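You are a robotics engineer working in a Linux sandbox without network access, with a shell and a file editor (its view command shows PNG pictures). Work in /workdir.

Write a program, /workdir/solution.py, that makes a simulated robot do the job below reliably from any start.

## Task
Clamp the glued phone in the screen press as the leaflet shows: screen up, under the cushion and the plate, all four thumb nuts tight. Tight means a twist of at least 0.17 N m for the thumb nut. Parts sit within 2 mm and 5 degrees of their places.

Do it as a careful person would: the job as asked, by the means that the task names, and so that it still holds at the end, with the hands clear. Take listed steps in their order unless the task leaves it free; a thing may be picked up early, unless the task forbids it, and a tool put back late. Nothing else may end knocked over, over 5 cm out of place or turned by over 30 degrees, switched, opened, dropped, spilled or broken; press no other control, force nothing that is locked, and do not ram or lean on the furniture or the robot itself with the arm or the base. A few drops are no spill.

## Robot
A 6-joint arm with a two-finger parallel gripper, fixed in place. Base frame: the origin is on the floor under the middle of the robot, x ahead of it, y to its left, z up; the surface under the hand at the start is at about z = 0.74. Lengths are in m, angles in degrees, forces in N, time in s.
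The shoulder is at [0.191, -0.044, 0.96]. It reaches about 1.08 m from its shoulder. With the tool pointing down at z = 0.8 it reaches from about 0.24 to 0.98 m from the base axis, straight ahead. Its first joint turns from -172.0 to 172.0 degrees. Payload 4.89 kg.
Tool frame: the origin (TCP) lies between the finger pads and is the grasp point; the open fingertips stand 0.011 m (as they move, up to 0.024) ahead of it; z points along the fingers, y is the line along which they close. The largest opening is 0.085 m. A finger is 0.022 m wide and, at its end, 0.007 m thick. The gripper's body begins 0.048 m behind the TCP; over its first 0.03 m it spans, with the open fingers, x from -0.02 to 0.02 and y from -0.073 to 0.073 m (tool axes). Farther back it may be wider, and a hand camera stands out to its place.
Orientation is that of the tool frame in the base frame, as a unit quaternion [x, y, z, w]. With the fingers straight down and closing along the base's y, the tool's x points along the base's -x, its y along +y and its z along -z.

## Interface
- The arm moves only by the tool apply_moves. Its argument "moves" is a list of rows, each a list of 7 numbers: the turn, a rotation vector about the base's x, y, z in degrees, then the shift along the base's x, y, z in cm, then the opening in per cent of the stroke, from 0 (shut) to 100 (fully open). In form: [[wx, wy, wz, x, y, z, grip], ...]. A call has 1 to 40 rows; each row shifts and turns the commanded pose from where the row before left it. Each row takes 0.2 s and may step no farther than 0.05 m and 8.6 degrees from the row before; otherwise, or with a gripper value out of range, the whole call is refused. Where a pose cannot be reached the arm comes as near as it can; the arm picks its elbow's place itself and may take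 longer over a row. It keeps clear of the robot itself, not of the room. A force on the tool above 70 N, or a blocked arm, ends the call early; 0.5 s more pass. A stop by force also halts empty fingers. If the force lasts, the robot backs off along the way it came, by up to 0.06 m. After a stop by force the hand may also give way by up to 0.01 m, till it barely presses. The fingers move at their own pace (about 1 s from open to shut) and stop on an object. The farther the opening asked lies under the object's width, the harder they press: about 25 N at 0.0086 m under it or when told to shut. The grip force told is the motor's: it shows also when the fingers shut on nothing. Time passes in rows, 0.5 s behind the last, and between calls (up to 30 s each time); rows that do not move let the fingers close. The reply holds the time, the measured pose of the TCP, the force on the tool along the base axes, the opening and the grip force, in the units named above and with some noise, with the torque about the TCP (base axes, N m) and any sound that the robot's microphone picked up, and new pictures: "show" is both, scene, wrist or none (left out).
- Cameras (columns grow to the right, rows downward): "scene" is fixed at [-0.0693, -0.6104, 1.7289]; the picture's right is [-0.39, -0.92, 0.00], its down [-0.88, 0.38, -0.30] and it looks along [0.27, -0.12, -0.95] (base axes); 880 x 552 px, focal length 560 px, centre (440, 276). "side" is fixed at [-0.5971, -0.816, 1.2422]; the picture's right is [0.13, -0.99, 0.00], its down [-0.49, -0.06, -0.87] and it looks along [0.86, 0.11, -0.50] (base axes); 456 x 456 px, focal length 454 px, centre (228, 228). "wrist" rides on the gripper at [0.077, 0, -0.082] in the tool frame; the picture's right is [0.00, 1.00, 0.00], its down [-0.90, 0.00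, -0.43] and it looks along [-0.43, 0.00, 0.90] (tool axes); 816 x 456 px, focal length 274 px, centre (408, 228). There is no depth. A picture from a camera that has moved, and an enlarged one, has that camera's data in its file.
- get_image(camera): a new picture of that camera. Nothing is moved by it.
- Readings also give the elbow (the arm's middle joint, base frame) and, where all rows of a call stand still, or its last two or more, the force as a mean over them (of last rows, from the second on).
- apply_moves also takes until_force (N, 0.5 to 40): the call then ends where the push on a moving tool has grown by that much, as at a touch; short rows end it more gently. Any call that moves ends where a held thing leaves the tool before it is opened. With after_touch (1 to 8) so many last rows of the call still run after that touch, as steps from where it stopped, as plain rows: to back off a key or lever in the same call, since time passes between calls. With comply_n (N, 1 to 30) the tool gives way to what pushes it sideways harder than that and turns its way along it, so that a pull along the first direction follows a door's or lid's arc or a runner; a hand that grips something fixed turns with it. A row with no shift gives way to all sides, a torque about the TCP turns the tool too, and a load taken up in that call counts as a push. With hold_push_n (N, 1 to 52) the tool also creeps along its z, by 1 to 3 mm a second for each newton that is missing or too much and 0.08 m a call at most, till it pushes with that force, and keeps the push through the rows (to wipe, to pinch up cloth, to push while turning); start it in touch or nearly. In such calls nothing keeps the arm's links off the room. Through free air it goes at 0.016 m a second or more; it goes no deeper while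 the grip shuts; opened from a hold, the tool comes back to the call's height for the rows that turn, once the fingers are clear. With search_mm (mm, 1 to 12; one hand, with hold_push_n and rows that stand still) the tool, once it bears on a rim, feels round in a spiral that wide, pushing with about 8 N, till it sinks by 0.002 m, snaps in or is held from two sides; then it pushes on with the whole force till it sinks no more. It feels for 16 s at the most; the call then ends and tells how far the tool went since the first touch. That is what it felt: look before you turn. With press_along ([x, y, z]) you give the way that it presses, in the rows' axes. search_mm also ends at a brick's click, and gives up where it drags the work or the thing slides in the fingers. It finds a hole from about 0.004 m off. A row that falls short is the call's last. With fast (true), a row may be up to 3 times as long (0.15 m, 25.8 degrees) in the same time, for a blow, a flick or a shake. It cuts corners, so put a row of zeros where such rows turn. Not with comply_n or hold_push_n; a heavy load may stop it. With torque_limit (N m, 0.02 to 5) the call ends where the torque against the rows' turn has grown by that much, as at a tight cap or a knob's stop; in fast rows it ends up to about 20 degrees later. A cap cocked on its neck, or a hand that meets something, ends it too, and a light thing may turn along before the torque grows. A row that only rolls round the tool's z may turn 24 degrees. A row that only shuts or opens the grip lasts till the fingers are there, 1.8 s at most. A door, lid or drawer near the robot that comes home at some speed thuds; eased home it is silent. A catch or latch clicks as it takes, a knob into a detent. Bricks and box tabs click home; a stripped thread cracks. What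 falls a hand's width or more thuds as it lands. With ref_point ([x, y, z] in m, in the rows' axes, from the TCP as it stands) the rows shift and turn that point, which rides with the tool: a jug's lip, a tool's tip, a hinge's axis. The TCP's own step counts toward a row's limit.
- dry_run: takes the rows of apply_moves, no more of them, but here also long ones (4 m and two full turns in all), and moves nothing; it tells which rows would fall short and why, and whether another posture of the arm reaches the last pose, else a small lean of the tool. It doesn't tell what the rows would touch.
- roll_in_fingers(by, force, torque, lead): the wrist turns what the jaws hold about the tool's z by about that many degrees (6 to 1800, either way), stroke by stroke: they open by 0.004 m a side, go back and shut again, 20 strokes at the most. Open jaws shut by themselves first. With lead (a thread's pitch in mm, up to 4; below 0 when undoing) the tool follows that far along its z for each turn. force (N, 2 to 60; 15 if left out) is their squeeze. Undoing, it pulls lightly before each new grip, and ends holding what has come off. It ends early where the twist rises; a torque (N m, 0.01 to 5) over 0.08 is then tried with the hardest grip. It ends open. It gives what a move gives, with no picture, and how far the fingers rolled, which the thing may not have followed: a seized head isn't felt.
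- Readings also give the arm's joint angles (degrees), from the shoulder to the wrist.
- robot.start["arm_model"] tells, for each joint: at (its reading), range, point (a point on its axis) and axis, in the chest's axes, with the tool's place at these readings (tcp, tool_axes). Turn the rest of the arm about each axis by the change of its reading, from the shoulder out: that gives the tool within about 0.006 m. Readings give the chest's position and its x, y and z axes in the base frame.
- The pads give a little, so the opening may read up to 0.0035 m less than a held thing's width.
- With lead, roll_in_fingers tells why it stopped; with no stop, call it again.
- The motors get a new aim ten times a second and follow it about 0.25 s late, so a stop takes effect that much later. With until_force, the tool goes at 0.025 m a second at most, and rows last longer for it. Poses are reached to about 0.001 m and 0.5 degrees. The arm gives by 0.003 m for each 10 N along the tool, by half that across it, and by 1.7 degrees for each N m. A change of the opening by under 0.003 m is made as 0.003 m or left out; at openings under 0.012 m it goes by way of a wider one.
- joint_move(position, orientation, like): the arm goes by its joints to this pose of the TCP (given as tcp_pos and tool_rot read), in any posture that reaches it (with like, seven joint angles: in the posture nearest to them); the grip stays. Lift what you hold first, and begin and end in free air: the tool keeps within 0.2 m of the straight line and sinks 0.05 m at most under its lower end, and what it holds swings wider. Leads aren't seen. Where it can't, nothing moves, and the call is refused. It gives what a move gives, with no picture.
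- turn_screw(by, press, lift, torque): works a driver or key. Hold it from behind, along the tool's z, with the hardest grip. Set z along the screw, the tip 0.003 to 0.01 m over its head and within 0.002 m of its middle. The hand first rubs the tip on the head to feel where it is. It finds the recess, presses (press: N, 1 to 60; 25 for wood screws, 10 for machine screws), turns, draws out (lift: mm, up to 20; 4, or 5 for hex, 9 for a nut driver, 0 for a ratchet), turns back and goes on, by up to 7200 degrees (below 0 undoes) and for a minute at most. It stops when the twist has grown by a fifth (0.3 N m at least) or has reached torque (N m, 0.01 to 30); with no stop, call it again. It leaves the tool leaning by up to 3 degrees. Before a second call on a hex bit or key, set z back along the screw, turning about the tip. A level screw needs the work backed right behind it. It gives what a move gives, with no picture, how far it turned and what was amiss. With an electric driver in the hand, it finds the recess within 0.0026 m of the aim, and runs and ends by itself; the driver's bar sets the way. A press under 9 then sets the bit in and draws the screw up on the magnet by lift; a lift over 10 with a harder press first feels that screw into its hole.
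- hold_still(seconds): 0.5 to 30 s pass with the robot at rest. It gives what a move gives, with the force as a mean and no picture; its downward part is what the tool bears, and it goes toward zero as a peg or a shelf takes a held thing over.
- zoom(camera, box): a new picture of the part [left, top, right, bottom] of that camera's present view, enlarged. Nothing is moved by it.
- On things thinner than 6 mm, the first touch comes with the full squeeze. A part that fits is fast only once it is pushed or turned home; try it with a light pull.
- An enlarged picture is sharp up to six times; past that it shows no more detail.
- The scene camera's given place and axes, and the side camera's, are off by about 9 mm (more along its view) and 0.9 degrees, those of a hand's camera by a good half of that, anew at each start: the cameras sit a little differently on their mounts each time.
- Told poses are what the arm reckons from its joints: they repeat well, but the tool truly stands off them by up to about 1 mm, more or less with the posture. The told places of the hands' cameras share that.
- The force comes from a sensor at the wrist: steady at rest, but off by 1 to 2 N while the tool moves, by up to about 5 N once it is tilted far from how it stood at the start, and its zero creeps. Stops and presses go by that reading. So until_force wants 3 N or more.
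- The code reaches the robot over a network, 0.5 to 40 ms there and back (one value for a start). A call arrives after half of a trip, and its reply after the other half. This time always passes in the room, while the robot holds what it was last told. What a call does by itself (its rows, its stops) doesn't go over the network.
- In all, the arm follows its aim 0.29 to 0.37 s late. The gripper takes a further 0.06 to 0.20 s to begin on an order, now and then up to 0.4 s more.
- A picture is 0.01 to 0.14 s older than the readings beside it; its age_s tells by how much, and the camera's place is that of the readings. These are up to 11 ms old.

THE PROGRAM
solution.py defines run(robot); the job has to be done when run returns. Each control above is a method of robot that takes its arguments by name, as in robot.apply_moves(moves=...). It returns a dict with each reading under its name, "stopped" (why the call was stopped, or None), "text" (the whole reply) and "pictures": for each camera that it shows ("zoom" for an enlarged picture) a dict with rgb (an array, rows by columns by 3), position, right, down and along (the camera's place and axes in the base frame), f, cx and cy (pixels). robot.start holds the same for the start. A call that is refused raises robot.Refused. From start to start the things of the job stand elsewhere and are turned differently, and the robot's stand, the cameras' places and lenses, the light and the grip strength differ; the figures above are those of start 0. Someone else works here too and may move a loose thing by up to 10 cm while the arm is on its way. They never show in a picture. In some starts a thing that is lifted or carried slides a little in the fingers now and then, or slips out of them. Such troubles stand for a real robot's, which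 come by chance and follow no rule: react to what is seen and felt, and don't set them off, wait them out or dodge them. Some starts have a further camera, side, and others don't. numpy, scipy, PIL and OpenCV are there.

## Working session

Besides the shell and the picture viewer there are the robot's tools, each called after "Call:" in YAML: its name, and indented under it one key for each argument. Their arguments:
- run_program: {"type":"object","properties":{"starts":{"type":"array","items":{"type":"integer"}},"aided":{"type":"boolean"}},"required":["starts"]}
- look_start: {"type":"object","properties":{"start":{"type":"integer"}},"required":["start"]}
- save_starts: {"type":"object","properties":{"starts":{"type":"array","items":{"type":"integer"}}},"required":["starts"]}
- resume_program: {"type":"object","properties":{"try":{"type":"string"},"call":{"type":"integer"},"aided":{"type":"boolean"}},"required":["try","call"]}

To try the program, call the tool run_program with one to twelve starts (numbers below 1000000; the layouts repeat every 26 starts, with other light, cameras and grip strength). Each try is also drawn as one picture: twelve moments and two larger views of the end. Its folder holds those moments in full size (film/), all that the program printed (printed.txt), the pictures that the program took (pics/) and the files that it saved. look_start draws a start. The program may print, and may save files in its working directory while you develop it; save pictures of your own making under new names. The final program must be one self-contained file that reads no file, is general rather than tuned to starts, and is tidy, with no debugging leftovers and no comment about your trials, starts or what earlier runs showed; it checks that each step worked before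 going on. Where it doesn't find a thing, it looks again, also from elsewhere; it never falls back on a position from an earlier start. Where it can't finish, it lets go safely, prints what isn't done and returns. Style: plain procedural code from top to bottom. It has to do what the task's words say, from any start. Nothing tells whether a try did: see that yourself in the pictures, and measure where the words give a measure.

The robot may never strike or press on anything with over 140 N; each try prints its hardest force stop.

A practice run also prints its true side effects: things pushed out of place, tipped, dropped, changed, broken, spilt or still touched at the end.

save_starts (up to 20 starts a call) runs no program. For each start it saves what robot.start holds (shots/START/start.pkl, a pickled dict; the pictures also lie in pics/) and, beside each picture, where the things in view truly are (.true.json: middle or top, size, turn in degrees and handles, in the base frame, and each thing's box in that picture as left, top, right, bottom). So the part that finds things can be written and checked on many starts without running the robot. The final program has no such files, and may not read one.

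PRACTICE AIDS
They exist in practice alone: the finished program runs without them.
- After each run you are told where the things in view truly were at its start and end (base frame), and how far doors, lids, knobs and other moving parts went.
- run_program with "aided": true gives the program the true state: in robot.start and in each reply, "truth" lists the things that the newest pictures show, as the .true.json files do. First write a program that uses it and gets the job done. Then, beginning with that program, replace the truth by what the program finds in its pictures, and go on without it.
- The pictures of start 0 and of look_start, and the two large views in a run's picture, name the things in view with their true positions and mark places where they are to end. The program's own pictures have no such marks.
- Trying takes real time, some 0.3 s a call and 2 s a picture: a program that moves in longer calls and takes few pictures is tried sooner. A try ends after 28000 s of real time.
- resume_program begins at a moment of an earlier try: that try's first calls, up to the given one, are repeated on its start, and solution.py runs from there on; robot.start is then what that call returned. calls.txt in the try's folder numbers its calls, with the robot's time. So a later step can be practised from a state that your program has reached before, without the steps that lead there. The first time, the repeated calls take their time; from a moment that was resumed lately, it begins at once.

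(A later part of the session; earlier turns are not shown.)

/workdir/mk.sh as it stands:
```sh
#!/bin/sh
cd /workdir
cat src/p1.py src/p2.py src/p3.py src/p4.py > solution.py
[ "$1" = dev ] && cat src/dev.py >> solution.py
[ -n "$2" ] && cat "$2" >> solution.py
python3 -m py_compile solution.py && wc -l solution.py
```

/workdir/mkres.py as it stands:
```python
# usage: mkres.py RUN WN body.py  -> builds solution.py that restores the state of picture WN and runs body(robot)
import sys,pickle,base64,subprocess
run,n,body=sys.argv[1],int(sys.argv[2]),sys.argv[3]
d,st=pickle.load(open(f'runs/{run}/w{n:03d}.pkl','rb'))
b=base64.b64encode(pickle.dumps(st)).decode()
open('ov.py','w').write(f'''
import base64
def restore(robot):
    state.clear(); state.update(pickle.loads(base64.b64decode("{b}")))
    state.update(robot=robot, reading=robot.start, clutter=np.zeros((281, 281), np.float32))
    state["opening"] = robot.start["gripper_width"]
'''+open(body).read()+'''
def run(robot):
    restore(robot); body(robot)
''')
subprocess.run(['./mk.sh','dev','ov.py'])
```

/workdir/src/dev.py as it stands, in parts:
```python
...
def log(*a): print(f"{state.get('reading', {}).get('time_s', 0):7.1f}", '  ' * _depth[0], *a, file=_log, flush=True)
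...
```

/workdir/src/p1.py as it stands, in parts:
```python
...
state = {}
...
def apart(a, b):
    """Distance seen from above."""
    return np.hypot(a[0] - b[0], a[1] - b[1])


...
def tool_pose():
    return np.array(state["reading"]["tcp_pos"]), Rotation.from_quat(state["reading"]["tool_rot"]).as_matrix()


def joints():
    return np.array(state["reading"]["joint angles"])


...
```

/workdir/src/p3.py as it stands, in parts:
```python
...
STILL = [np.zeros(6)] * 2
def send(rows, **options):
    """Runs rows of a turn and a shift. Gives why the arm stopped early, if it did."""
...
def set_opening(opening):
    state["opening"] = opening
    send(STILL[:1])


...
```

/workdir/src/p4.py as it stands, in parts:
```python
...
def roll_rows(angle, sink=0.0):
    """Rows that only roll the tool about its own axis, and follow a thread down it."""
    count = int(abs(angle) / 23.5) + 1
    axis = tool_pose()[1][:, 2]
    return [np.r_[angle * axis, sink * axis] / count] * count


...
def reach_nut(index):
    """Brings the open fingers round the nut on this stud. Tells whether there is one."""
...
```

```bash
cd /workdir; cut -c1-170 runs/011_start4/log.txt | grep -v " go \|fit w\|until_force" | tail -n +2
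```

```text
  733.6  reach_nut 0
  740.6  <- True
  745.0  grip 22.6 0.0245 [0.07, 0.03, -0.03] [1.6, -0.2, 0.0]
  745.0  [(-37.0, [0.713, 0.136, 0.791])]
  746.4  j7 -92.2 T [-0.03, 0.11, 0.01] F [1.1, -0.1, 0.0] w 0.0241 g 22.1
  747.7  j7 -84.2 T [0.05, -0.07, 0.06] F [0.2, -0.3, 1.1] w 0.0241 g 22.0
  749.0  j7 -76.1 T [-0.07, 0.02, 0.15] F [0.4, 0.4, 0.3] w 0.0245 g 21.8
  750.4  j7 -68.3 T [-0.01, -0.02, 0.09] F [1.3, -0.4, -1.3] w 0.0248 g 22.1
  751.9  j7 -60.1 T [-0.02, -0.01, 0.07] F [-2.4, -0.1, 0.2] w 0.0248 g 21.9
  753.1  j7 -51.9 T [0.1, 0.0, -0.02] F [-2.0, -0.3, 0.1] w 0.0248 g 22.1
  754.4  j7 -44.2 T [0.07, 0.01, 0.11] F [0.3, 0.5, 0.0] w 0.0241 g 22.1
  755.7  j7 -36.2 T [0.13, 0.11, 0.08] F [-3.2, 1.4, 0.0] w 0.0248 g 21.8
  757.9  j7 -28.2 T [0.04, 0.06, 0.04] F [-1.8, 1.7, -0.1] w 0.0248 g 22.0
  759.2  j7 -20.0 T [0.05, 0.04, 0.0] F [-2.9, 2.2, 0.0] w 0.0248 g 21.7
  760.5  j7 -12.0 T [0.05, -0.01, 0.11] F [-4.1, 2.0, -0.1] w 0.0241 g 21.8
  761.8  j7 -4.4 T [0.09, 0.02, 0.11] F [-1.7, 2.8, 0.9] w 0.0248 g 22.1
  763.1  j7 3.6 T [-0.01, 0.0, 0.12] F [-0.4, 3.1, -0.1] w 0.0248 g 21.9
  764.4  j7 11.8 T [0.14, -0.03, 0.0] F [0.0, 0.2, 0.1] w 0.0248 g 21.9
  765.7  j7 19.7 T [0.08, 0.03, 0.07] F [-2.4, 0.2, 0.2] w 0.0241 g 21.6
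  767.0  j7 27.7 T [0.02, 0.0, 0.16] F [1.8, 2.5, 0.0] w 0.0248 g 21.6
  768.4  j7 35.8 T [0.08, -0.06, 0.03] F [-0.1, -0.7, -0.1] w 0.0248 g 21.5
  769.9  j7 44.0 T [-0.06, 0.07, -0.06] F [-5.0, -0.1, 9.8] w 0.0248 g 21.4
  771.2  j7 51.6 T [-0.01, 0.0, 0.12] F [-2.5, -0.1, 0.2] w 0.0241 g 21.7
  772.5  j7 59.9 T [0.01, 0.0, 0.1] F [-1.2, -1.1, 0.1] w 0.0248 g 21.6
  773.8  j7 68.0 T [0.04, 0.05, 0.11] F [-0.1, -0.5, 0.2] w 0.0248 g 21.9
  775.0  j7 76.1 T [-0.01, 0.01, -0.02] F [-1.3, -2.5, -0.1] w 0.0248 g 22.0
  775.0  [(-67.0, [0.711, 0.136, 0.791])]
  777.3  reach_nut 1
  784.6  <- True
  789.0  grip 21.7 0.0248 [0.0, -0.11, 0.01] [1.7, 0.0, 0.4]
  789.0  [(28.0, [0.653, -0.022, 0.791])]
  790.4  j7 -92.2 T [0.01, -0.01, 0.01] F [0.6, 0.0, 0.2] w 0.0248 g 22.0
  791.7  j7 -84.0 T [0.02, -0.02, 0.02] F [0.1, -0.1, 0.3] w 0.0248 g 21.7
  793.0  j7 -76.2 T [-0.07, -0.02, 0.01] F [-0.2, -0.2, 0.7] w 0.0248 g 22.1
  794.3  j7 -68.2 T [0.0, -0.08, 0.0] F [-1.0, -0.1, 0.4] w 0.0248 g 21.5
  795.5  j7 -60.0 T [0.01, 0.0, 0.02] F [-0.4, -0.2, 0.7] w 0.0248 g 21.5
  796.8  j7 -52.2 T [0.04, 0.03, -0.06] F [2.3, -0.1, 0.1] w 0.0245 g 22.2
  798.1  j7 -43.9 T [0.01, 0.06, 0.02] F [0.1, -0.6, 0.6] w 0.0241 g 21.8
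  799.4  j7 -36.2 T [-0.05, -0.04, 0.02] F [-1.1, 0.3, 2.0] w 0.0241 g 22.1
  800.7  j7 -28.1 T [-0.05, -0.13, 0.0] F [-0.4, -0.4, 1.5] w 0.0245 g 22.0
  802.0  j7 -20.0 T [0.05, -0.06, 0.05] F [0.9, -1.7, 3.5] w 0.0245 g 21.7
  803.3  j7 -12.0 T [0.07, 0.06, 0.06] F [0.1, -0.5, 0.0] w 0.0245 g 21.5
  804.6  j7 -4.3 T [-0.03, 0.05, 0.06] F [-1.0, 0.3, 3.0] w 0.0248 g 21.9
  805.9  j7 3.8 T [-0.08, 0.08, 0.03] F [-1.0, 0.2, 4.5] w 0.0248 g 21.5
  807.2  j7 12.0 T [-0.08, 0.02, 0.03] F [-0.9, 0.2, 0.8] w 0.0248 g 21.9
  808.5  j7 19.9 T [-0.02, 0.01, -0.06] F [1.0, 0.1, 0.2] w 0.0245 g 21.3
  809.8  j7 27.9 T [0.12, 0.0, 0.02] F [-0.2, -0.7, 0.1] w 0.0245 g 21.6
  811.1  j7 35.7 T [0.05, -0.06, 0.06] F [-0.2, -0.8, 0.1] w 0.0248 g 21.6
  812.4  j7 43.7 T [-0.09, 0.01, 0.07] F [-0.6, -0.9, 0.1] w 0.0248 g 21.5
  813.6  j7 51.8 T [-0.09, 0.02, -0.03] F [0.2, -0.6, 0.3] w 0.0248 g 21.8
  815.1  j7 59.9 T [0.0, 0.03, -0.04] F [-1.5, -0.2, 0.0] w 0.0245 g 21.8
  816.4  j7 67.9 T [0.02, 0.1, 0.04] F [-0.3, -0.8, 0.4] w 0.0245 g 21.8
  817.7  j7 76.2 T [0.05, 0.11, 0.05] F [-2.0, -1.3, 0.1] w 0.0248 g 21.8
  817.7  [(-67.0, [0.652, -0.022, 0.791])]
  819.0  reach_nut 2
  826.9  <- True
  831.4  grip 21.7 0.0248 [-0.04, -0.09, 0.0] [-0.5, 0.1, 0.1]
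  831.4  [(95.0, [0.765, 0.067, 0.791])]
  832.7  j7 -92.2 T [-0.05, -0.06, 0.01] F [-0.3, 0.0, 0.5] w 0.0248 g 22.2
  834.0  j7 -84.1 T [0.08, -0.04, 0.0] F [0.0, -0.5, 0.1] w 0.0248 g 21.6
  835.3  j7 -76.1 T [-0.07, -0.1, 0.02] F [-0.1, 0.1, 0.2] w 0.0248 g 21.7
  836.6  j7 -68.3 T [-0.05, -0.18, 0.0] F [-0.3, 0.0, 0.1] w 0.0248 g 21.4
  837.9  j7 -60.1 T [0.05, -0.04, 0.0] F [0.2, -0.6, 0.1] w 0.0248 g 21.8
  839.2  j7 -52.3 T [-0.04, 0.02, 0.03] F [0.1, -0.2, 1.1] w 0.0248 g 21.9
  840.5  j7 -44.2 T [0.06, -0.01, 0.0] F [4.6, -1.0, 0.5] w 0.0245 g 21.9
  841.8  j7 -36.2 T [-0.14, -0.12, 0.06] F [3.5, -0.6, 1.7] w 0.0241 g 21.6
  843.0  j7 -28.1 T [0.03, -0.1, 0.01] F [3.7, -2.7, 0.3] w 0.0245 g 21.9
  844.3  j7 -20.2 T [-0.18, -0.13, 0.05] F [3.6, -1.7, -0.1] w 0.0245 g 22.2
  845.6  j7 -12.1 T [0.04, -0.07, 0.04] F [1.7, -1.8, 2.7] w 0.0248 g 21.7
  846.9  j7 -4.2 T [-0.1, -0.07, 0.03] F [3.7, -1.3, 0.1] w 0.0248 g 22.2
  848.2  j7 4.0 T [-0.11, 0.01, 0.03] F [-2.3, -3.0, 2.0] w 0.0248 g 22.3
  849.5  j7 12.0 T [-0.2, -0.08, 0.0] F [1.3, -3.5, 0.2] w 0.0248 g 21.9
  850.8  j7 19.9 T [-0.05, -0.06, 0.05] F [0.4, -0.9, 0.0] w 0.0245 g 21.9
  852.1  j7 27.8 T [-0.05, -0.01, 0.05] F [0.6, -0.5, 0.1] w 0.0241 g 21.8
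  853.4  j7 35.9 T [-0.06, 0.11, 0.04] F [-2.8, 0.7, 5.7] w 0.0245 g 22.1
  854.7  j7 43.6 T [0.0, -0.05, 0.07] F [0.3, 0.5, 0.4] w 0.0245 g 22.1
  856.0  j7 51.9 T [-0.04, 0.08, 0.03] F [-1.3, -0.4, 1.1] w 0.0248 g 21.3
  857.3  j7 59.7 T [0.0, -0.09, 0.05] F [3.9, -0.7, -6.1] w 0.0248 g 21.2
  858.7  j7 67.9 T [-0.03, -0.16, 0.0] F [1.4, -0.1, -2.7] w 0.0248 g 21.6
  860.0  j7 76.2 T [-0.08, 0.25, -0.01] F [0.9, -0.4, -3.5] w 0.0241 g 22.3
  860.0  [(-7.0, [0.765, 0.067, 0.791])]
  861.6  reach_nut 3
  869.2  <- True
  873.8  grip 21.9 0.0248 [0.02, -0.09, -0.01] [5.6, -0.5, 0.2]
  873.8  [(-112.0, [0.597, 0.048, 0.791])]
  875.2  j7 -92.3 T [0.07, -0.03, 0.04] F [5.7, 1.3, 0.0] w 0.0245 g 21.8
  876.5  j7 -84.2 T [-0.02, -0.24, 0.04] F [5.3, 1.0, 0.2] w 0.0241 g 21.8
  877.7  j7 -76.2 T [-0.03, -0.08, 0.0] F [5.4, 0.9, -0.4] w 0.0241 g 21.9
  879.0  j7 -68.4 T [0.02, -0.08, 0.09] F [2.5, -0.7, 4.5] w 0.0245 g 22.4
  880.3  j7 -60.3 T [0.02, -0.04, 0.09] F [1.9, -0.5, 3.2] w 0.0248 g 21.5
  881.6  j7 -52.5 T [0.01, -0.06, 0.08] F [5.9, -0.6, -0.9] w 0.0248 g 21.9
  882.9  j7 -44.3 T [-0.15, -0.16, 0.01] F [3.4, -2.5, -0.1] w 0.0248 g 22.3
  884.2  j7 -36.3 T [-0.01, -0.01, -0.03] F [1.6, -1.5, 3.1] w 0.0245 g 21.6
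  885.5  j7 -28.4 T [-0.04, -0.1, 0.02] F [1.0, -0.2, 0.1] w 0.0241 g 22.0
  886.8  j7 -20.3 T [-0.12, 0.07, 0.07] F [-0.9, 0.3, 4.7] w 0.0245 g 22.0
  888.1  j7 -12.3 T [-0.07, 0.02, 0.08] F [-3.2, 0.0, 7.2] w 0.0248 g 21.8
  889.4  j7 -4.1 T [-0.12, -0.04, 0.04] F [-0.3, -0.1, 0.0] w 0.0248 g 22.2
  890.7  j7 3.6 T [0.05, -0.02, -0.05] F [-3.9, 1.9, 3.5] w 0.0245 g 22.0
  892.0  j7 11.5 T [0.05, -0.07, 0.11] F [4.3, 2.0, 0.3] w 0.0245 g 21.9
  893.3  j7 19.7 T [0.16, 0.16, 0.06] F [-2.5, 4.8, 6.4] w 0.0248 g 21.8
  894.6  j7 27.8 T [0.05, 0.03, -0.04] F [-1.7, 2.5, 0.2] w 0.0248 g 21.8
  895.9  j7 35.8 T [-0.02, -0.01, 0.06] F [2.5, 3.4, 0.0] w 0.0245 g 21.5
  897.1  j7 43.5 T [0.06, 0.06, 0.07] F [1.3, 4.1, 0.0] w 0.0245 g 21.6
  898.4  j7 51.5 T [0.07, -0.1, 0.03] F [2.3, 2.4, 4.3] w 0.0248 g 22.0
  899.9  j7 59.8 T [0.01, 0.1, -0.03] F [1.7, 2.3, 0.0] w 0.0248 g 22.1
  901.2  j7 67.7 T [0.14, -0.06, -0.06] F [2.4, -0.6, 0.0] w 0.0245 g 22.0
  902.5  j7 75.4 T [0.02, -0.01, 0.17] F [3.8, 1.7, 0.0] w 0.0248 g 22.0
  902.5  [(-154.0, [0.597, 0.048, 0.791])]
  904.7  reach_nut 0
  912.5  <- True
  917.1  grip 21.4 0.0241 [-0.07, -0.08, 0.02] [3.4, 0.4, 0.2]
  917.1  [(-34.0, [0.711, 0.136, 0.791])]
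  918.5  j7 -92.1 T [-0.12, -0.13, 0.05] F [1.3, -0.1, 0.2] w 0.0245 g 22.1
  919.8  j7 -84.3 T [-0.1, -0.15, 0.06] F [0.2, 0.2, 0.3] w 0.0245 g 21.0
  921.0  j7 -76.4 T [0.01, -0.05, 0.08] F [-0.5, -0.1, 2.2] w 0.0248 g 20.7
  922.3  j7 -68.0 T [-0.07, -0.13, 0.05] F [0.1, -0.1, 0.3] w 0.0248 g 21.5
  923.6  j7 -59.9 T [-0.12, -0.03, 0.03] F [-1.9, 0.0, 2.2] w 0.0248 g 21.8
  924.9  j7 -51.9 T [0.01, 0.07, -0.05] F [1.3, 1.4, -1.2] w 0.0245 g 22.0
  926.2  j7 -44.0 T [-0.05, -0.08, 0.1] F [-1.7, -0.3, 1.7] w 0.0245 g 22.1
  927.5  j7 -36.1 T [0.04, -0.03, 0.08] F [-1.9, 1.1, 0.3] w 0.0245 g 21.7
  929.0  j7 -28.0 T [0.11, 0.04, 0.09] F [1.5, 0.9, -0.4] w 0.0248 g 21.8
  930.2  j7 -20.1 T [0.05, 0.1, 0.05] F [-1.3, 3.0, -0.3] w 0.0248 g 21.4
  931.5  j7 -12.0 T [-0.02, 0.09, 0.0] F [-3.9, 4.8, 2.9] w 0.0248 g 21.5
  932.8  j7 -4.2 T [-0.16, 0.15, 0.0] F [-6.7, 2.0, 7.4] w 0.0245 g 21.8
  934.1  j7 3.8 T [-0.15, 0.16, 0.1] F [-7.4, 0.0, 8.0] w 0.0245 g 21.7
  935.4  j7 11.9 T [0.09, 0.01, 0.11] F [-0.9, -0.6, -1.7] w 0.0248 g 22.2
  936.7  j7 19.9 T [0.01, -0.01, 0.09] F [0.7, -0.1, -4.8] w 0.0248 g 21.3
  938.0  j7 27.9 T [-0.12, 0.0, 0.02] F [1.1, 0.4, -3.3] w 0.0248 g 22.1
  939.3  j7 36.1 T [-0.1, -0.03, -0.01] F [0.1, -1.9, -5.3] w 0.0241 g 21.8
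  940.6  j7 43.7 T [-0.08, -0.08, 0.09] F [0.5, -2.1, -4.7] w 0.0245 g 22.2
  941.9  j7 51.6 T [-0.12, -0.01, 0.03] F [-0.6, -3.2, -6.1] w 0.0248 g 21.6
  943.2  j7 59.7 T [-0.06, 0.05, 0.09] F [-4.1, -3.8, -0.1] w 0.0248 g 22.5
  944.5  j7 67.9 T [-0.19, 0.06, 0.0] F [-4.5, -4.9, 0.2] w 0.0248 g 22.1
  945.8  j7 75.6 T [0.0, -0.01, 0.02] F [-0.7, -3.9, -6.2] w 0.0241 g 21.5
  945.8  [(-90.0, [0.709, 0.137, 0.791])]
  947.9  reach_nut 1
  955.2  <- True
  959.6  grip 21.6 0.0248 [-0.01, -0.01, 0.0] [1.0, 0.4, 1.6]
  959.6  [(-37.0, [0.651, -0.021, 0.791])]
  961.0  j7 -92.1 T [0.01, 0.05, 0.07] F [0.1, -0.3, 0.3] w 0.0248 g 21.8
  962.3  j7 -84.2 T [0.05, -0.02, -0.02] F [-0.8, -0.1, 2.3] w 0.0248 g 22.0
  963.6  j7 -76.0 T [0.01, 0.05, 0.03] F [-1.1, -0.1, 2.0] w 0.0245 g 21.6
  964.9  j7 -68.3 T [-0.05, 0.04, 0.12] F [-0.8, -0.1, 0.7] w 0.0245 g 22.3
  966.2  j7 -60.1 T [0.06, -0.06, 0.08] F [1.5, -1.3, 0.4] w 0.0245 g 22.1
  967.5  j7 -52.4 T [0.09, 0.1, 0.04] F [-0.2, 0.4, 1.5] w 0.0248 g 21.8
  968.7  j7 -44.3 T [-0.03, -0.06, 0.04] F [-0.3, -0.4, 0.9] w 0.0248 g 21.9
  970.0  j7 -36.0 T [-0.11, -0.04, -0.02] F [-1.8, 0.0, 3.9] w 0.0248 g 22.1
  971.3  j7 -28.3 T [-0.06, -0.04, -0.02] F [1.3, 0.0, 0.0] w 0.0245 g 21.7
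  972.6  j7 -20.5 T [-0.01, 0.1, 0.1] F [-0.4, -0.9, 0.3] w 0.0245 g 21.9
  973.9  j7 -12.4 T [-0.07, 0.05, 0.11] F [-1.0, -0.4, 2.3] w 0.0248 g 21.9
  975.2  j7 -4.2 T [0.06, 0.03, 0.03] F [-0.4, -0.1, 0.3] w 0.0248 g 22.0
  976.5  j7 3.8 T [-0.06, -0.06, 0.03] F [1.0, -0.7, 0.1] w 0.0248 g 21.9
  977.8  j7 11.9 T [0.0, 0.13, 0.06] F [-1.5, 1.3, 3.3] w 0.0245 g 22.0
  979.1  j7 19.8 T [-0.01, 0.08, 0.08] F [-1.7, 0.9, 3.3] w 0.0248 g 21.5
  980.4  j7 27.8 T [-0.02, 0.1, 0.05] F [-1.8, 0.3, 5.6] w 0.0248 g 21.5
  981.7  j7 35.8 T [-0.04, -0.04, 0.0] F [0.0, -3.6, 0.1] w 0.0248 g 22.2
  983.0  j7 43.7 T [-0.12, 0.08, 0.05] F [-2.9, -1.8, 2.3] w 0.0241 g 22.0
  984.3  j7 51.7 T [0.04, 0.14, 0.08] F [-4.7, -1.4, 5.2] w 0.0248 g 21.8
  985.5  j7 59.4 T [-0.1, 0.18, 0.1] F [-3.8, -2.2, 0.3] w 0.0248 g 21.7
  986.8  j7 68.0 T [-0.06, 0.13, -0.02] F [-7.3, -0.5, 7.8] w 0.0248 g 22.3
  988.1  j7 75.6 T [-0.13, 0.17, 0.08] F [-4.1, -1.4, 0.4] w 0.0241 g 21.8
  988.1  [(-76.0, [0.649, -0.02, 0.791])]
  989.9  reach_nut 2
  997.8  <- True
 1002.2  grip 21.8 0.0248 [-0.08, 0.11, 0.0] [-1.4, 0.3, 2.6]
 1002.2  [(40.0, [0.763, 0.067, 0.791])]
 1003.6  j7 -92.4 T [0.03, -0.12, 0.0] F [0.5, 0.5, 0.2] w 0.0245 g 22.0
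 1004.9  j7 -84.3 T [-0.07, 0.05, 0.05] F [0.3, -1.3, 0.5] w 0.0245 g 21.7
 1007.1  j7 -76.3 T [-0.03, -0.02, 0.1] F [0.3, -0.3, 0.6] w 0.0248 g 21.8
 1008.4  j7 -68.1 T [0.05, -0.06, 0.08] F [2.7, 1.6, -4.4] w 0.0248 g 21.9
 1009.7  j7 -60.4 T [0.08, -0.02, 0.03] F [4.8, -0.5, -4.5] w 0.0248 g 21.5
 1011.0  j7 -52.1 T [-0.02, -0.09, 0.09] F [3.0, 0.1, 0.3] w 0.0245 g 21.9
 1012.2  j7 -44.5 T [-0.08, 0.01, 0.2] F [2.8, -0.8, 0.1] w 0.0245 g 21.1
 1013.5  j7 -36.5 T [0.03, -0.09, 0.1] F [6.5, -1.4, -4.1] w 0.0248 g 21.7
 1014.8  j7 -28.2 T [-0.07, -0.05, 0.0] F [3.3, -1.2, -0.4] w 0.0248 g 21.9
 1016.1  j7 -20.1 T [0.01, 0.09, 0.04] F [2.9, -1.5, -3.2] w 0.0248 g 21.4
 1017.4  j7 -12.2 T [0.1, 0.06, 0.15] F [2.5, -1.9, -4.3] w 0.0241 g 21.3
 1018.7  j7 -4.3 T [-0.03, 0.16, 0.18] F [-3.6, -2.1, 0.3] w 0.0248 g 22.1
 1020.2  j7 3.6 T [-0.02, 0.1, 0.14] F [-1.2, -1.0, 0.1] w 0.0248 g 22.2
 1021.5  j7 11.7 T [-0.01, -0.06, 0.05] F [3.8, -0.8, -5.2] w 0.0248 g 21.3
 1022.7  j7 19.7 T [0.01, -0.06, -0.05] F [1.9, -0.9, -5.5] w 0.0245 g 21.7
 1024.0  j7 27.6 T [-0.05, -0.07, 0.11] F [1.7, -0.9, -6.1] w 0.0245 g 21.8
 1025.3  j7 35.6 T [-0.04, -0.06, 0.14] F [1.7, -0.4, -2.7] w 0.0248 g 21.3
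 1026.6  j7 43.5 T [0.0, 0.06, -0.02] F [0.2, -1.1, -4.6] w 0.0248 g 21.3
 1027.9  j7 51.9 T [0.05, 0.08, -0.02] F [1.5, -1.1, -6.5] w 0.0245 g 21.5
 1029.2  j7 59.7 T [-0.07, -0.11, 0.14] F [0.2, -1.3, -0.7] w 0.0245 g 20.8
 1030.5  j7 67.8 T [0.01, -0.09, 0.06] F [0.1, 0.3, -4.2] w 0.0248 g 21.9
 1031.8  j7 75.7 T [0.0, 0.02, 0.12] F [-1.0, -1.8, -2.4] w 0.0248 g 22.1
 1031.8  [(11.0, [0.763, 0.068, 0.791])]
 1034.9  reach_nut 3
 1042.6  <- True
 1047.1  grip 21.8 0.0245 [-0.09, -0.13, 0.04] [2.0, 0.8, 2.7]
 1047.1  [(-132.0, [0.595, 0.049, 0.791])]
 1048.4  j7 -92.1 T [-0.02, -0.08, 0.11] F [6.0, -0.3, 0.4] w 0.0245 g 21.4
 1049.7  j7 -84.1 T [0.0, -0.07, 0.08] F [1.8, 0.7, 5.5] w 0.0248 g 21.8
 1051.0  j7 -76.0 T [-0.04, -0.2, 0.12] F [4.6, 0.0, 0.0] w 0.0248 g 22.4
 1052.3  j7 -68.0 T [-0.01, 0.0, -0.04] F [2.5, -1.4, 0.7] w 0.0248 g 22.1
 1053.5  j7 -60.3 T [-0.06, -0.1, 0.11] F [5.1, 0.9, 0.1] w 0.0241 g 21.7
 1054.8  j7 -52.1 T [-0.1, -0.01, 0.11] F [1.4, -1.3, 2.2] w 0.0245 g 22.2
 1056.1  j7 -44.1 T [-0.01, -0.08, 0.06] F [5.3, -1.5, 0.4] w 0.0248 g 21.6
 1057.4  j7 -35.9 T [0.03, -0.11, 0.0] F [5.4, -2.1, -1.0] w 0.0248 g 21.9
 1058.7  j7 -27.8 T [-0.08, 0.03, 0.0] F [0.3, 0.0, 0.7] w 0.0245 g 21.5
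 1060.0  j7 -20.2 T [-0.13, -0.03, 0.08] F [-0.1, 0.7, 0.0] w 0.0245 g 21.8
 1061.3  j7 -12.0 T [-0.09, -0.04, 0.09] F [0.9, 0.4, 0.2] w 0.0248 g 22.1
 1062.6  j7 -3.9 T [-0.04, 0.04, 0.08] F [0.1, 0.8, 0.3] w 0.0248 g 21.9
 1063.9  j7 4.0 T [0.01, 0.02, -0.03] F [-0.6, 0.3, 0.8] w 0.0248 g 22.2
 1065.2  j7 12.0 T [-0.03, 0.0, 0.14] F [-0.5, 0.6, 0.3] w 0.0241 g 21.8
 1066.5  j7 20.0 T [-0.05, 0.06, 0.11] F [-0.5, 0.1, 1.8] w 0.0248 g 21.8
 1067.8  j7 28.0 T [0.01, 0.0, 0.1] F [1.4, 3.5, 0.2] w 0.0248 g 21.6
 1069.1  j7 36.0 T [0.05, 0.01, -0.02] F [2.6, 1.9, 1.1] w 0.0248 g 21.9
 1070.4  j7 43.8 T [0.16, 0.01, 0.08] F [-0.1, 4.0, 5.7] w 0.0241 g 21.9
 1071.7  j7 51.7 T [0.05, -0.01, 0.14] F [1.6, 3.0, 0.3] w 0.0248 g 21.8
 1073.0  j7 59.4 T [0.02, -0.01, 0.13] F [1.0, 2.2, 3.5] w 0.0248 g 22.0
 1074.2  j7 68.0 T [-0.08, -0.02, 0.04] F [4.0, -0.8, 0.2] w 0.0248 g 21.7
 1075.5  j7 75.6 T [-0.05, 0.02, 0.07] F [3.3, 0.7, 0.1] w 0.0241 g 22.0
 1075.5  [(-161.0, [0.595, 0.05, 0.791])]
```

```bash
cd /workdir && for s in 008_start6 010_start2 010_start8 010_start0 010_start1 010_start15 010_start4; do echo -n "$s: "; grep -E "^ *[0-9.]+  <- [0-9]+" runs/$s/log.txt | awk '{printf "%s ", $3}'; grep " mount " runs/$s/log.txt | tail -1 | sed 's/.*bench//'; done; ls; cat runs/007_start6/log.txt | tail -90 | cut -c1-200
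```

```text
008_start6: 275 151 181 249 44 87 46 1 0 8 0 8  0.74038 (0.4358,-0.4749,0.7404 y137.2 t0.0)
010_start2: 275 0 80 250 1 151 107 19 0 80 57 14 66 9 27 1 1 9 26 9 1 8 9 1  0.74028 (0.6075,-0.4009,0.7403 y-1.6 t0.0)
010_start8: 257 150 131 251 0 120 87 6 9 12 1 1 1 11 1 1  0.74074 (0.3454,-0.7382,0.7407 y121.3 t0.0)
010_start0: 271 151 199 250 0 81 81 118 29 47 0 152 25 0 7 0 316 7 0 7 25 7 43 7 330 0 7 17  0.73969 (0.2357,-0.7701,0.7397 y126.6 t0.0)
010_start1: 248 119 171 222 18 151 204 171 278 18 269 61 78 45 19 5 100 8 61 8 211 31 176 35 57 26 29 16  0.74257 (0.1094,-0.6906,0.7426 y64.8 t0.0)
010_start15: 295 152 182 259 20 80 103 0 1 20 1 9 1 1 0 16 1 6 1 20 1 1 1 29 1 1 21 1  0.74018 (0.4675,0.3898,0.7402 y2.6 t0.0)
010_start4: 247 151 208 252 324 211 825 349 98 57 179 8 330 16 0 8 743 170 29 337 203 0 309 7 7 19 8 0  0.74062 (0.6827,0.0574,0.7406 y37.6 t0.0)
__pycache__
an1.py
ba.py
ba2.py
ba3.pkl
ba3.py
ba4.py
bench1.py
cs.py
devlib.py
e1.py
e2.py
e3.py
e4.py
e5.py
ed.py
mk.sh
mkres.py
ov.py
pics
q6.pkl
r2.py
rect.py
runs
shots
solution.py
src
start0
survey.py
survey.txt
survey2.py
t1.py
t10.py
t11.py
t2.py
t3.py
t4.py
t5.py
t6.py
t7.py
t8.py
t9.py
tw.py
v
x1.py
touch time_s: 102.7 | tcp_pos: [0.3526, -0.4593, 0.8169] | contact_force: [0.1, -0.5, 0.6] | torque: [0.08, -0.03, 0.01] | gripper_width: 0.0244 | gripper_force: 30.0 | stopped in row 10: the force on
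search time_s: 108.4 | tcp_pos: [0.3522, -0.4582, 0.8164] | contact_force: [-0.4, 2.2, 0.4] | mean force: [0.17, 0.15, 7.48] | torque: [0.02, -0.04, 0.01] | gripper_width: 0.0244 | gripper_force: 29.7
[('base', [0.435, -0.475, 0.767], -43.0, 0), ('cushion', [0.435, -0.475, 0.771], 138.0, 0), ('plate', [0.436, -0.475, 0.792], -43.0, 0), ('nut', [0.352, -0.459, 0.797], 71.0, 0)]
turn time_s: 111.9 | tcp_pos: [0.3519, -0.4587, 0.8154] | contact_force: [-0.3, 3.7, 0.3] | torque: [-0.02, 0.02, 0.04] | gripper_width: 0.0244 | gripper_force: 29.7 159.7
   grip time_s: 117.8 | tcp_pos: [0.3523, -0.4589, 0.8156] | contact_force: [0.0, -0.2, 0.3] | mean force: [-0.14, -0.4, 0.39] | torque: [0.03, 0.02, -0.01] | gripper_width: 0.0248 | gripper_force: 17
turn time_s: 122.0 | tcp_pos: [0.3522, -0.4587, 0.8143] | contact_force: [-0.8, 0.7, 2.5] | torque: [0.08, -0.02, 0.04] | gripper_width: 0.0248 | gripper_force: 16.4 159.7
   grip time_s: 127.8 | tcp_pos: [0.3522, -0.4598, 0.8137] | contact_force: [-0.2, -3.4, -0.2] | mean force: [-0.53, -1.16, 0.03] | torque: [0.01, 0.01, 0.0] | gripper_width: 0.0248 | gripper_force: 1
turn time_s: 131.2 | tcp_pos: [0.3528, -0.4596, 0.8126] | contact_force: [2.3, -0.1, 0.1] | torque: [0.03, -0.12, 0.02] | gripper_width: 0.0248 | gripper_force: 17.4 159.9
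   grip time_s: 137.2 | tcp_pos: [0.3522, -0.459, 0.8125] | contact_force: [0.0, 0.2, 0.0] | mean force: [-0.07, 0.06, -0.12] | torque: [-0.05, 0.01, 0.0] | gripper_width: 0.024 | gripper_force: 14.7
turn time_s: 140.6 | tcp_pos: [0.3526, -0.4589, 0.8115] | contact_force: [-0.9, 0.0, 2.8] | torque: [0.08, -0.03, 0.03] | gripper_width: 0.024 | gripper_force: 14.8 159.5
   grip time_s: 147.2 | tcp_pos: [0.3524, -0.4587, 0.8105] | contact_force: [-0.1, -0.4, 0.4] | mean force: [-0.25, -0.25, 0.48] | torque: [0.02, 0.0, -0.01] | gripper_width: 0.0248 | gripper_force: 1
turn time_s: 151.0 | tcp_pos: [0.3523, -0.4589, 0.8098] | contact_force: [-0.4, -0.6, 0.4] | torque: [0.03, 0.0, 0.03] | gripper_width: 0.0248 | gripper_force: 14.1 159.8
   grip time_s: 157.4 | tcp_pos: [0.3522, -0.4596, 0.8099] | contact_force: [-0.4, 0.1, -0.3] | mean force: [-0.53, -0.03, -0.2] | torque: [-0.02, -0.04, -0.02] | gripper_width: 0.0248 | gripper_force
[('base', [0.435, -0.475, 0.767], -43.0, 0), ('cushion', [0.435, -0.475, 0.771], 138.0, 0), ('plate', [0.436, -0.475, 0.792], -43.0, 0), ('nut', [0.352, -0.459, 0.793], -86.0, 0)]
touch time_s: 177.9 | tcp_pos: [0.5178, -0.491, 0.8176] | contact_force: [0.2, -0.1, 0.5] | torque: [0.05, 0.04, 0.02] | gripper_width: 0.0244 | gripper_force: 29.8 | stopped in row 10: the force on t
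search time_s: 184.2 | tcp_pos: [0.5176, -0.491, 0.8172] | contact_force: [0.8, -0.2, 1.3] | mean force: [-0.62, -0.9, 7.83] | torque: [0.04, -0.01, 0.02] | gripper_width: 0.0244 | gripper_force: 29.9
[('base', [0.435, -0.475, 0.767], -43.0, 0), ('cushion', [0.435, -0.475, 0.771], 138.0, 0), ('plate', [0.436, -0.475, 0.792], -43.0, 0), ('nut', [0.518, -0.492, 0.797], -90.0, 0), ('nut', [0.352, -0.4
turn time_s: 187.7 | tcp_pos: [0.5171, -0.4913, 0.8164] | contact_force: [-0.1, 0.2, -0.3] | torque: [0.02, 0.01, 0.04] | gripper_width: 0.0244 | gripper_force: 29.7 160.0
   grip time_s: 194.1 | tcp_pos: [0.5175, -0.491, 0.8155] | contact_force: [0.2, 2.8, 1.0] | mean force: [0.48, 1.28, 0.49] | torque: [0.1, 0.0, -0.01] | gripper_width: 0.0248 | gripper_force: 17.7
turn time_s: 197.9 | tcp_pos: [0.5172, -0.4912, 0.8146] | contact_force: [0.2, 0.3, -0.3] | torque: [0.02, 0.02, 0.02] | gripper_width: 0.0248 | gripper_force: 16.9 160.2
   grip time_s: 204.5 | tcp_pos: [0.5174, -0.4908, 0.8147] | contact_force: [0.1, -0.1, 0.1] | mean force: [0.57, 0.06, 0.18] | torque: [0.03, -0.02, 0.0] | gripper_width: 0.0248 | gripper_force: 17.0
turn time_s: 207.9 | tcp_pos: [0.5172, -0.4913, 0.8135] | contact_force: [-0.5, -0.7, 3.2] | torque: [0.03, -0.01, 0.02] | gripper_width: 0.0248 | gripper_force: 16.7 160.5
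   grip time_s: 213.7 | tcp_pos: [0.5175, -0.4908, 0.8126] | contact_force: [0.2, -0.2, -0.1] | mean force: [0.43, -0.13, -0.16] | torque: [0.03, -0.04, 0.01] | gripper_width: 0.0244 | gripper_force: 
turn time_s: 217.7 | tcp_pos: [0.5174, -0.4911, 0.8118] | contact_force: [0.2, -0.4, 0.3] | torque: [0.06, -0.02, 0.03] | gripper_width: 0.0244 | gripper_force: 14.7 160.2
   grip time_s: 224.0 | tcp_pos: [0.5176, -0.4908, 0.8122] | contact_force: [0.3, 0.9, 2.8] | mean force: [0.62, 0.61, 1.64] | torque: [-0.05, 0.01, 0.0] | gripper_width: 0.0248 | gripper_force: 17.7
turn time_s: 227.5 | tcp_pos: [0.5173, -0.4914, 0.811] | contact_force: [-0.3, -0.1, 2.7] | torque: [0.02, 0.02, 0.02] | gripper_width: 0.0248 | gripper_force: 17.1 160.1
   grip time_s: 233.2 | tcp_pos: [0.5175, -0.4911, 0.8101] | contact_force: [0.4, 0.3, 0.2] | mean force: [0.05, -0.06, 0.37] | torque: [-0.02, -0.03, -0.01] | gripper_width: 0.0248 | gripper_force: 1
[('base', [0.435, -0.475, 0.767], -43.0, 0), ('cushion', [0.435, -0.475, 0.771], 138.0, 0), ('plate', [0.436, -0.475, 0.792], -43.0, 0), ('nut', [0.518, -0.492, 0.793], 108.0, 0), ('nut', [0.352, -0.4
touch time_s: 253.7 | tcp_pos: [0.412, -0.394, 0.8204] | contact_force: [-0.3, -1.1, 0.7] | torque: [0.07, -0.06, -0.01] | gripper_width: 0.024 | gripper_force: 29.7 | stopped in row 6: the force on t
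search time_s: 259.0 | tcp_pos: [0.4118, -0.394, 0.82] | contact_force: [0.7, -0.7, -0.3] | mean force: [-1.07, 0.2, 7.57] | torque: [-0.01, -0.01, 0.01] | gripper_width: 0.024 | gripper_force: 29.8 |
[('base', [0.435, -0.475, 0.767], -43.0, 0), ('cushion', [0.435, -0.475, 0.771], 138.0, 0), ('plate', [0.436, -0.475, 0.792], -43.0, 0), ('nut', [0.518, -0.491, 0.793], 108.0, 0), ('nut', [0.352, -0.4
turn time_s: 262.5 | tcp_pos: [0.4122, -0.3938, 0.8189] | contact_force: [3.0, -0.2, 0.1] | torque: [0.05, 0.03, 0.04] | gripper_width: 0.024 | gripper_force: 29.9 159.9
   grip time_s: 268.7 | tcp_pos: [0.412, -0.3937, 0.8186] | contact_force: [-0.2, -0.8, 0.2] | mean force: [-0.22, -0.71, 0.28] | torque: [0.11, -0.01, 0.0] | gripper_width: 0.0248 | gripper_force: 17
turn time_s: 273.0 | tcp_pos: [0.412, -0.3939, 0.8178] | contact_force: [-0.6, 0.2, 2.8] | torque: [0.04, -0.02, 0.02] | gripper_width: 0.0248 | gripper_force: 17.1 160.0
   grip time_s: 279.6 | tcp_pos: [0.4117, -0.3937, 0.8169] | contact_force: [1.0, 3.0, 1.4] | mean force: [1.19, 1.33, 0.97] | torque: [0.03, 0.03, -0.01] | gripper_width: 0.0248 | gripper_force: 17.3
turn time_s: 283.8 | tcp_pos: [0.4119, -0.3936, 0.8161] | contact_force: [-0.4, -0.2, 0.2] | torque: [0.04, -0.02, 0.03] | gripper_width: 0.0248 | gripper_force: 16.9 160.2
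   grip time_s: 289.6 | tcp_pos: [0.412, -0.3937, 0.8161] | contact_force: [0.0, -0.1, 0.0] | mean force: [0.04, -0.04, 0.02] | torque: [0.0, 0.04, 0.0] | gripper_width: 0.024 | gripper_force: 14.4
turn time_s: 293.2 | tcp_pos: [0.412, -0.3937, 0.8152] | contact_force: [-0.4, 0.4, 2.9] | torque: [0.02, 0.0, 0.03] | gripper_width: 0.024 | gripper_force: 14.8 160.1
   grip time_s: 299.2 | tcp_pos: [0.412, -0.3936, 0.8141] | contact_force: [0.3, -0.3, 0.0] | mean force: [0.08, -0.41, 0.2] | torque: [0.04, 0.03, 0.02] | gripper_width: 0.0248 | gripper_force: 17.4
turn time_s: 302.6 | tcp_pos: [0.4119, -0.3938, 0.8133] | contact_force: [0.3, -0.6, 0.6] | torque: [0.04, 0.06, 0.04] | gripper_width: 0.0248 | gripper_force: 17.0 159.7
   grip time_s: 308.6 | tcp_pos: [0.4119, -0.3942, 0.8132] | contact_force: [0.7, -0.4, 0.6] | mean force: [1.04, -0.18, 0.62] | torque: [0.06, 0.02, 0.01] | gripper_width: 0.0248 | gripper_force: 17.
[('base', [0.435, -0.475, 0.767], -43.0, 0), ('cushion', [0.435, -0.475, 0.771], 138.0, 0), ('plate', [0.436, -0.475, 0.792], -43.0, 0), ('nut', [0.518, -0.491, 0.793], 108.0, 0), ('nut', [0.352, -0.4
touch time_s: 329.7 | tcp_pos: [0.4583, -0.5567, 0.8177] | contact_force: [-0.3, -0.5, 0.6] | torque: [0.04, 0.0, 0.01] | gripper_width: 0.0244 | gripper_force: 29.6 | stopped in row 9: the force on t
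search time_s: 335.3 | tcp_pos: [0.4582, -0.5566, 0.8174] | contact_force: [0.4, -1.3, 0.7] | mean force: [-1.03, 0.43, 7.73] | torque: [0.07, -0.01, 0.01] | gripper_width: 0.024 | gripper_force: 29.8
[('base', [0.435, -0.475, 0.767], -43.0, 0), ('cushion', [0.435, -0.475, 0.771], 138.0, 0), ('plate', [0.436, -0.475, 0.792], -43.0, 0), ('nut', [0.518, -0.491, 0.793], 108.0, 0), ('nut', [0.352, -0.4
turn time_s: 338.8 | tcp_pos: [0.4585, -0.5564, 0.8165] | contact_force: [3.2, -1.0, 0.1] | torque: [0.05, 0.05, 0.03] | gripper_width: 0.024 | gripper_force: 30.0 159.8
   grip time_s: 344.5 | tcp_pos: [0.4581, -0.5564, 0.8161] | contact_force: [0.6, -0.3, 0.5] | mean force: [0.75, -0.41, 0.45] | torque: [0.05, 0.03, 0.01] | gripper_width: 0.0248 | gripper_force: 17.
turn time_s: 347.9 | tcp_pos: [0.4585, -0.5563, 0.8151] | contact_force: [0.0, 0.1, 2.7] | torque: [0.0, -0.01, 0.03] | gripper_width: 0.0248 | gripper_force: 17.1 160.1
   grip time_s: 354.5 | tcp_pos: [0.4582, -0.5563, 0.8148] | contact_force: [0.0, -0.3, 0.8] | mean force: [-0.03, -0.32, 0.62] | torque: [0.05, -0.02, -0.01] | gripper_width: 0.0248 | gripper_force: 
turn time_s: 359.2 | tcp_pos: [0.4582, -0.5561, 0.8137] | contact_force: [2.6, -0.5, 2.2] | torque: [0.14, -0.05, 0.04] | gripper_width: 0.0248 | gripper_force: 16.4 160.1
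   grip time_s: 365.7 | tcp_pos: [0.458, -0.5566, 0.8129] | contact_force: [0.0, -0.4, 0.2] | mean force: [0.1, -0.35, 0.2] | torque: [0.06, 0.02, 0.0] | gripper_width: 0.024 | gripper_force: 14.3
turn time_s: 369.6 | tcp_pos: [0.4586, -0.5564, 0.812] | contact_force: [2.4, -1.0, 0.5] | torque: [0.06, -0.19, 0.02] | gripper_width: 0.024 | gripper_force: 14.7 160.1
   grip time_s: 376.0 | tcp_pos: [0.4583, -0.5565, 0.8121] | contact_force: [0.5, -0.6, 0.2] | mean force: [0.74, -0.44, 0.32] | torque: [0.11, 0.03, -0.02] | gripper_width: 0.0248 | gripper_force: 17
turn time_s: 379.4 | tcp_pos: [0.4586, -0.5564, 0.811] | contact_force: [2.5, -0.6, 3.0] | torque: [0.06, -0.02, 0.03] | gripper_width: 0.0248 | gripper_force: 17.1 159.9
   grip time_s: 386.0 | tcp_pos: [0.4583, -0.5565, 0.8105] | contact_force: [0.3, -0.3, 0.3] | mean force: [0.49, -0.33, 0.5] | torque: [0.05, 0.01, 0.0] | gripper_width: 0.0248 | gripper_force: 17.3
[('base', [0.435, -0.475, 0.767], -43.0, 0), ('cushion', [0.435, -0.475, 0.771], 138.0, 0), ('plate', [0.436, -0.475, 0.792], -43.0, 0), ('nut', [0.518, -0.491, 0.793], 108.0, 0), ('nut', [0.352, -0.4
roll 0.05 time_s: 416.6 | tcp_pos: [0.3527, -0.458, 0.8108] | contact_force: [0.0, -0.6, 0.6] | mean force: [0.13, -0.61, 0.42] | torque: [0.08, -0.01, 0.0] | gripper_width: 0.0364 | gripper_force: 0.
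roll 0.05 time_s: 444.7 | tcp_pos: [0.5174, -0.4917, 0.8123] | contact_force: [0.2, -0.1, 0.1] | mean force: [0.41, -0.18, 0.23] | torque: [0.03, 0.04, 0.0] | gripper_width: 0.0372 | gripper_force: 0.
roll 0.05 time_s: 473.0 | tcp_pos: [0.4116, -0.3943, 0.8107] | contact_force: [0.0, -0.3, 0.4] | mean force: [-0.05, -0.2, 0.47] | torque: [0.04, 0.02, 0.0] | gripper_width: 0.0372 | gripper_force: 0.
roll 0.05 time_s: 500.4 | tcp_pos: [0.4581, -0.5563, 0.811] | contact_force: [-0.3, -0.7, 0.3] | mean force: [-0.22, -0.67, 0.36] | torque: [0.09, -0.03, 0.0] | gripper_width: 0.0372 | gripper_force: 
[('base', [0.435, -0.475, 0.767], -43.0, 0), ('cushion', [0.435, -0.475, 0.771], 138.0, 0), ('plate', [0.436, -0.475, 0.792], -43.0, 0), ('nut', [0.518, -0.491, 0.792], 138.0, 0), ('nut', [0.352, -0.4
roll 0.12 time_s: 534.1 | tcp_pos: [0.3522, -0.458, 0.8122] | contact_force: [0.5, -1.0, 0.2] | mean force: [0.34, -1.02, 0.41] | torque: [0.15, 0.08, 0.0] | gripper_width: 0.0372 | gripper_force: 0.0
roll 0.12 time_s: 560.2 | tcp_pos: [0.518, -0.4913, 0.8115] | contact_force: [0.0, -0.8, 0.6] | mean force: [0.08, -0.59, 0.59] | torque: [0.12, 0.02, 0.0] | gripper_width: 0.0376 | gripper_force: 0.0
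roll 0.12 time_s: 585.0 | tcp_pos: [0.4117, -0.3935, 0.8117] | contact_force: [0.0, -0.5, 0.3] | mean force: [0.02, -0.43, 0.53] | torque: [0.09, 0.0, -0.01] | gripper_width: 0.0372 | gripper_force: 0
roll 0.12 time_s: 618.5 | tcp_pos: [0.4584, -0.5563, 0.8118] | contact_force: [0.5, -0.5, 0.5] | mean force: [0.64, -0.44, 0.62] | torque: [0.07, 0.08, 0.0] | gripper_width: 0.0372 | gripper_force: 0.
[('base', [0.435, -0.475, 0.767], -43.0, 0), ('cushion', [0.435, -0.475, 0.771], 138.0, 0), ('plate', [0.436, -0.475, 0.792], -43.0, 0), ('nut', [0.518, -0.491, 0.791], -69.0, 0), ('nut', [0.352, -0.4
roll 0.25 time_s: 637.7 | tcp_pos: [0.3519, -0.4583, 0.8122] | contact_force: [0.1, -0.3, 0.8] | mean force: [0.24, -0.15, 0.87] | torque: [0.05, 0.03, 0.01] | gripper_width: 0.0376 | gripper_force: 0
roll 0.25 time_s: 657.5 | tcp_pos: [0.5179, -0.4909, 0.8128] | contact_force: [0.1, -0.5, 0.9] | mean force: [0.28, -0.44, 0.9] | torque: [0.08, 0.03, 0.01] | gripper_width: 0.0376 | gripper_force: 0.
roll 0.25 time_s: 678.1 | tcp_pos: [0.4117, -0.3939, 0.8124] | contact_force: [0.0, -0.4, 0.3] | mean force: [0.1, -0.51, 0.31] | torque: [0.06, 0.01, 0.01] | gripper_width: 0.0376 | gripper_force: 0.
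roll 0.25 time_s: 697.9 | tcp_pos: [0.4598, -0.5561, 0.8134] | contact_force: [0.3, -0.4, 0.5] | mean force: [0.24, -0.55, 0.38] | torque: [0.05, 0.06, -0.01] | gripper_width: 0.0376 | gripper_force: 
[('base', [0.435, -0.475, 0.767], -43.0, 0), ('cushion', [0.435, -0.475, 0.771], 138.0, 0), ('plate', [0.436, -0.475, 0.792], -43.0, 0), ('nut', [0.518, -0.491, 0.791], -107.0, 0), ('nut', [0.352, -0.
roll 0.25 time_s: 716.5 | tcp_pos: [0.3517, -0.4583, 0.8119] | contact_force: [0.1, -0.8, 0.7] | mean force: [0.22, -0.71, 0.84] | torque: [0.11, 0.03, 0.01] | gripper_width: 0.0376 | gripper_force: 0
roll 0.25 time_s: 735.4 | tcp_pos: [0.5184, -0.4909, 0.8131] | contact_force: [0.4, -0.2, 0.5] | mean force: [0.3, -0.24, 0.63] | torque: [0.03, 0.06, 0.01] | gripper_width: 0.0376 | gripper_force: 0.
roll 0.25 time_s: 754.0 | tcp_pos: [0.4119, -0.3936, 0.8124] | contact_force: [0.5, -0.4, 0.8] | mean force: [0.34, -0.45, 0.75] | torque: [0.05, 0.07, 0.0] | gripper_width: 0.0376 | gripper_force: 0.
roll 0.25 time_s: 772.1 | tcp_pos: [0.4584, -0.5558, 0.8131] | contact_force: [0.2, -0.5, 0.6] | mean force: [0.19, -0.47, 0.67] | torque: [0.08, 0.05, 0.0] | gripper_width: 0.0376 | gripper_force: 0.
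[('base', [0.435, -0.475, 0.767], -43.0, 0), ('cushion', [0.435, -0.475, 0.771], 138.0, 0), ('plate', [0.436, -0.475, 0.792], -43.0, 0), ('nut', [0.518, -0.491, 0.791], -112.0, 0), ('nut', [0.352, -0.
```

```bash
cd /workdir && cat > xlib.py <<'EOF'
def yaws(tag=''):
    t = state['robot'].get_image(camera='wrist').get('truth')
    items = t if isinstance(t, list) else t.get('things', t)
    out = ['   .'] * 4; extra = ''
    for it in items:
        if 'nut' in it['name']:
            for i in range(4):
                if state['studs'][i] is not None and apart(it['centre'], state['studs'][i]) < .02: out[i] = f"{it['yaw']:4.0f}"
        if 'base' in it['name']: extra += f" base {it['centre'][:2]} {it['yaw']}"
    log('YAW', tag, *out, extra)
def rd(tag=''):
    q = state['reading']
    log(f"{tag} j7 {joints()[6]:.1f} p {q['tcp_pos']} T {q['torque']} F {q['contact_force']} mF {q.get('mean force')} w {q['gripper_width']} g {q['gripper_force']}")
def sample(n, tag=''):
    A = []
    for k in range(n):
        send(STILL[:1] * 2); q = state['reading']; A.append(q['torque'] + q['contact_force'])
    A = np.array(A); log(tag, 'mean', np.round(A.mean(0), 2), 'sd', np.round(A.std(0), 2), 'g', q['gripper_force'], 'w', q['gripper_width'])
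EOF
cat xlib.py > x2.py; cat >> x2.py <<'EOF'
def body(robot):
    yaws('start')
    for i in (0, 3):
        reach_nut(i); yaws('reached'); sample(4, 'open')
        send(roll_rows(-100 - joints()[6])); yaws('rolled back')
        set_opening(0.021); yaws('light grip'); sample(4, 'light')
        set_opening(0.0); yaws('hard grip'); sample(6, 'hard'); yaws('waited')
        for k in range(3):
            send([np.r_[8 * tool_pose()[1][:, 2], 0, 0, 0]] * 5); rd('rolled 40'); yaws(); sample(4, 'after'); yaws('waited')
        set_opening(0.036); yaws('opened'); sample(4); yaws('waited')
        state['reading'] = robot.roll_in_fingers(by=100, force=15, torque=0.25, lead=1.0); log(state['reading']['text']); yaws('roll_in')
        sample(4); yaws('waited')
EOF
python3 mkres.py 010_start4 45 x2.py
```

```text
1441 solution.py
```

Call:
resume_program:
  try: "010_start4"
  call: 305
  aided: true

```text
start 4: the program ran to its end; ended at 887 s after 125 calls; force stops 0; side effects: none; picture: runs/012_start4/film.png
truly, at the start (base frame, m): press base middle [0.683, 0.057, 0.767], turned -142.0 degrees; glued phone middle [0.83, 0.263, 0.745], turned -105.0 degrees; press cushion middle [1.004, -0.04, 0.744], turned 175.0 degrees; press plate middle [0.59, 0.271, 0.756], turned -149.0 degrees; thumb nut middle [0.717, 0.562, 0.747], turned 152.0 degrees; thumb nut middle [0.884, 0.127, 0.747], turned 96.0 degrees; thumb nut middle [0.709, 0.391, 0.747], turned 174.0 degrees; thumb nut middle [0.919, 0.026, 0.747], turned -132.0 degrees
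truly, at the end (base frame, m): press base middle [0.681, 0.058, 0.767], turned -141.0 degrees; glued phone middle [0.681, 0.058, 0.762], turned -141.0 degrees; press cushion middle [0.681, 0.058, 0.771], turned -141.0 degrees; press plate middle [0.681, 0.058, 0.792], turned -141.0 degrees; thumb nut middle [0.652, -0.022, 0.791], turned 28.0 degrees; thumb nut middle [0.597, 0.047, 0.791], turned -167.0 degrees; thumb nut middle [0.765, 0.068, 0.791], turned 100.0 degrees; thumb nut middle [0.71, 0.137, 0.791], turned -71.0 degrees; new keypad middle [0.437, 0.451, 0.757], turned -45.0 degrees
```

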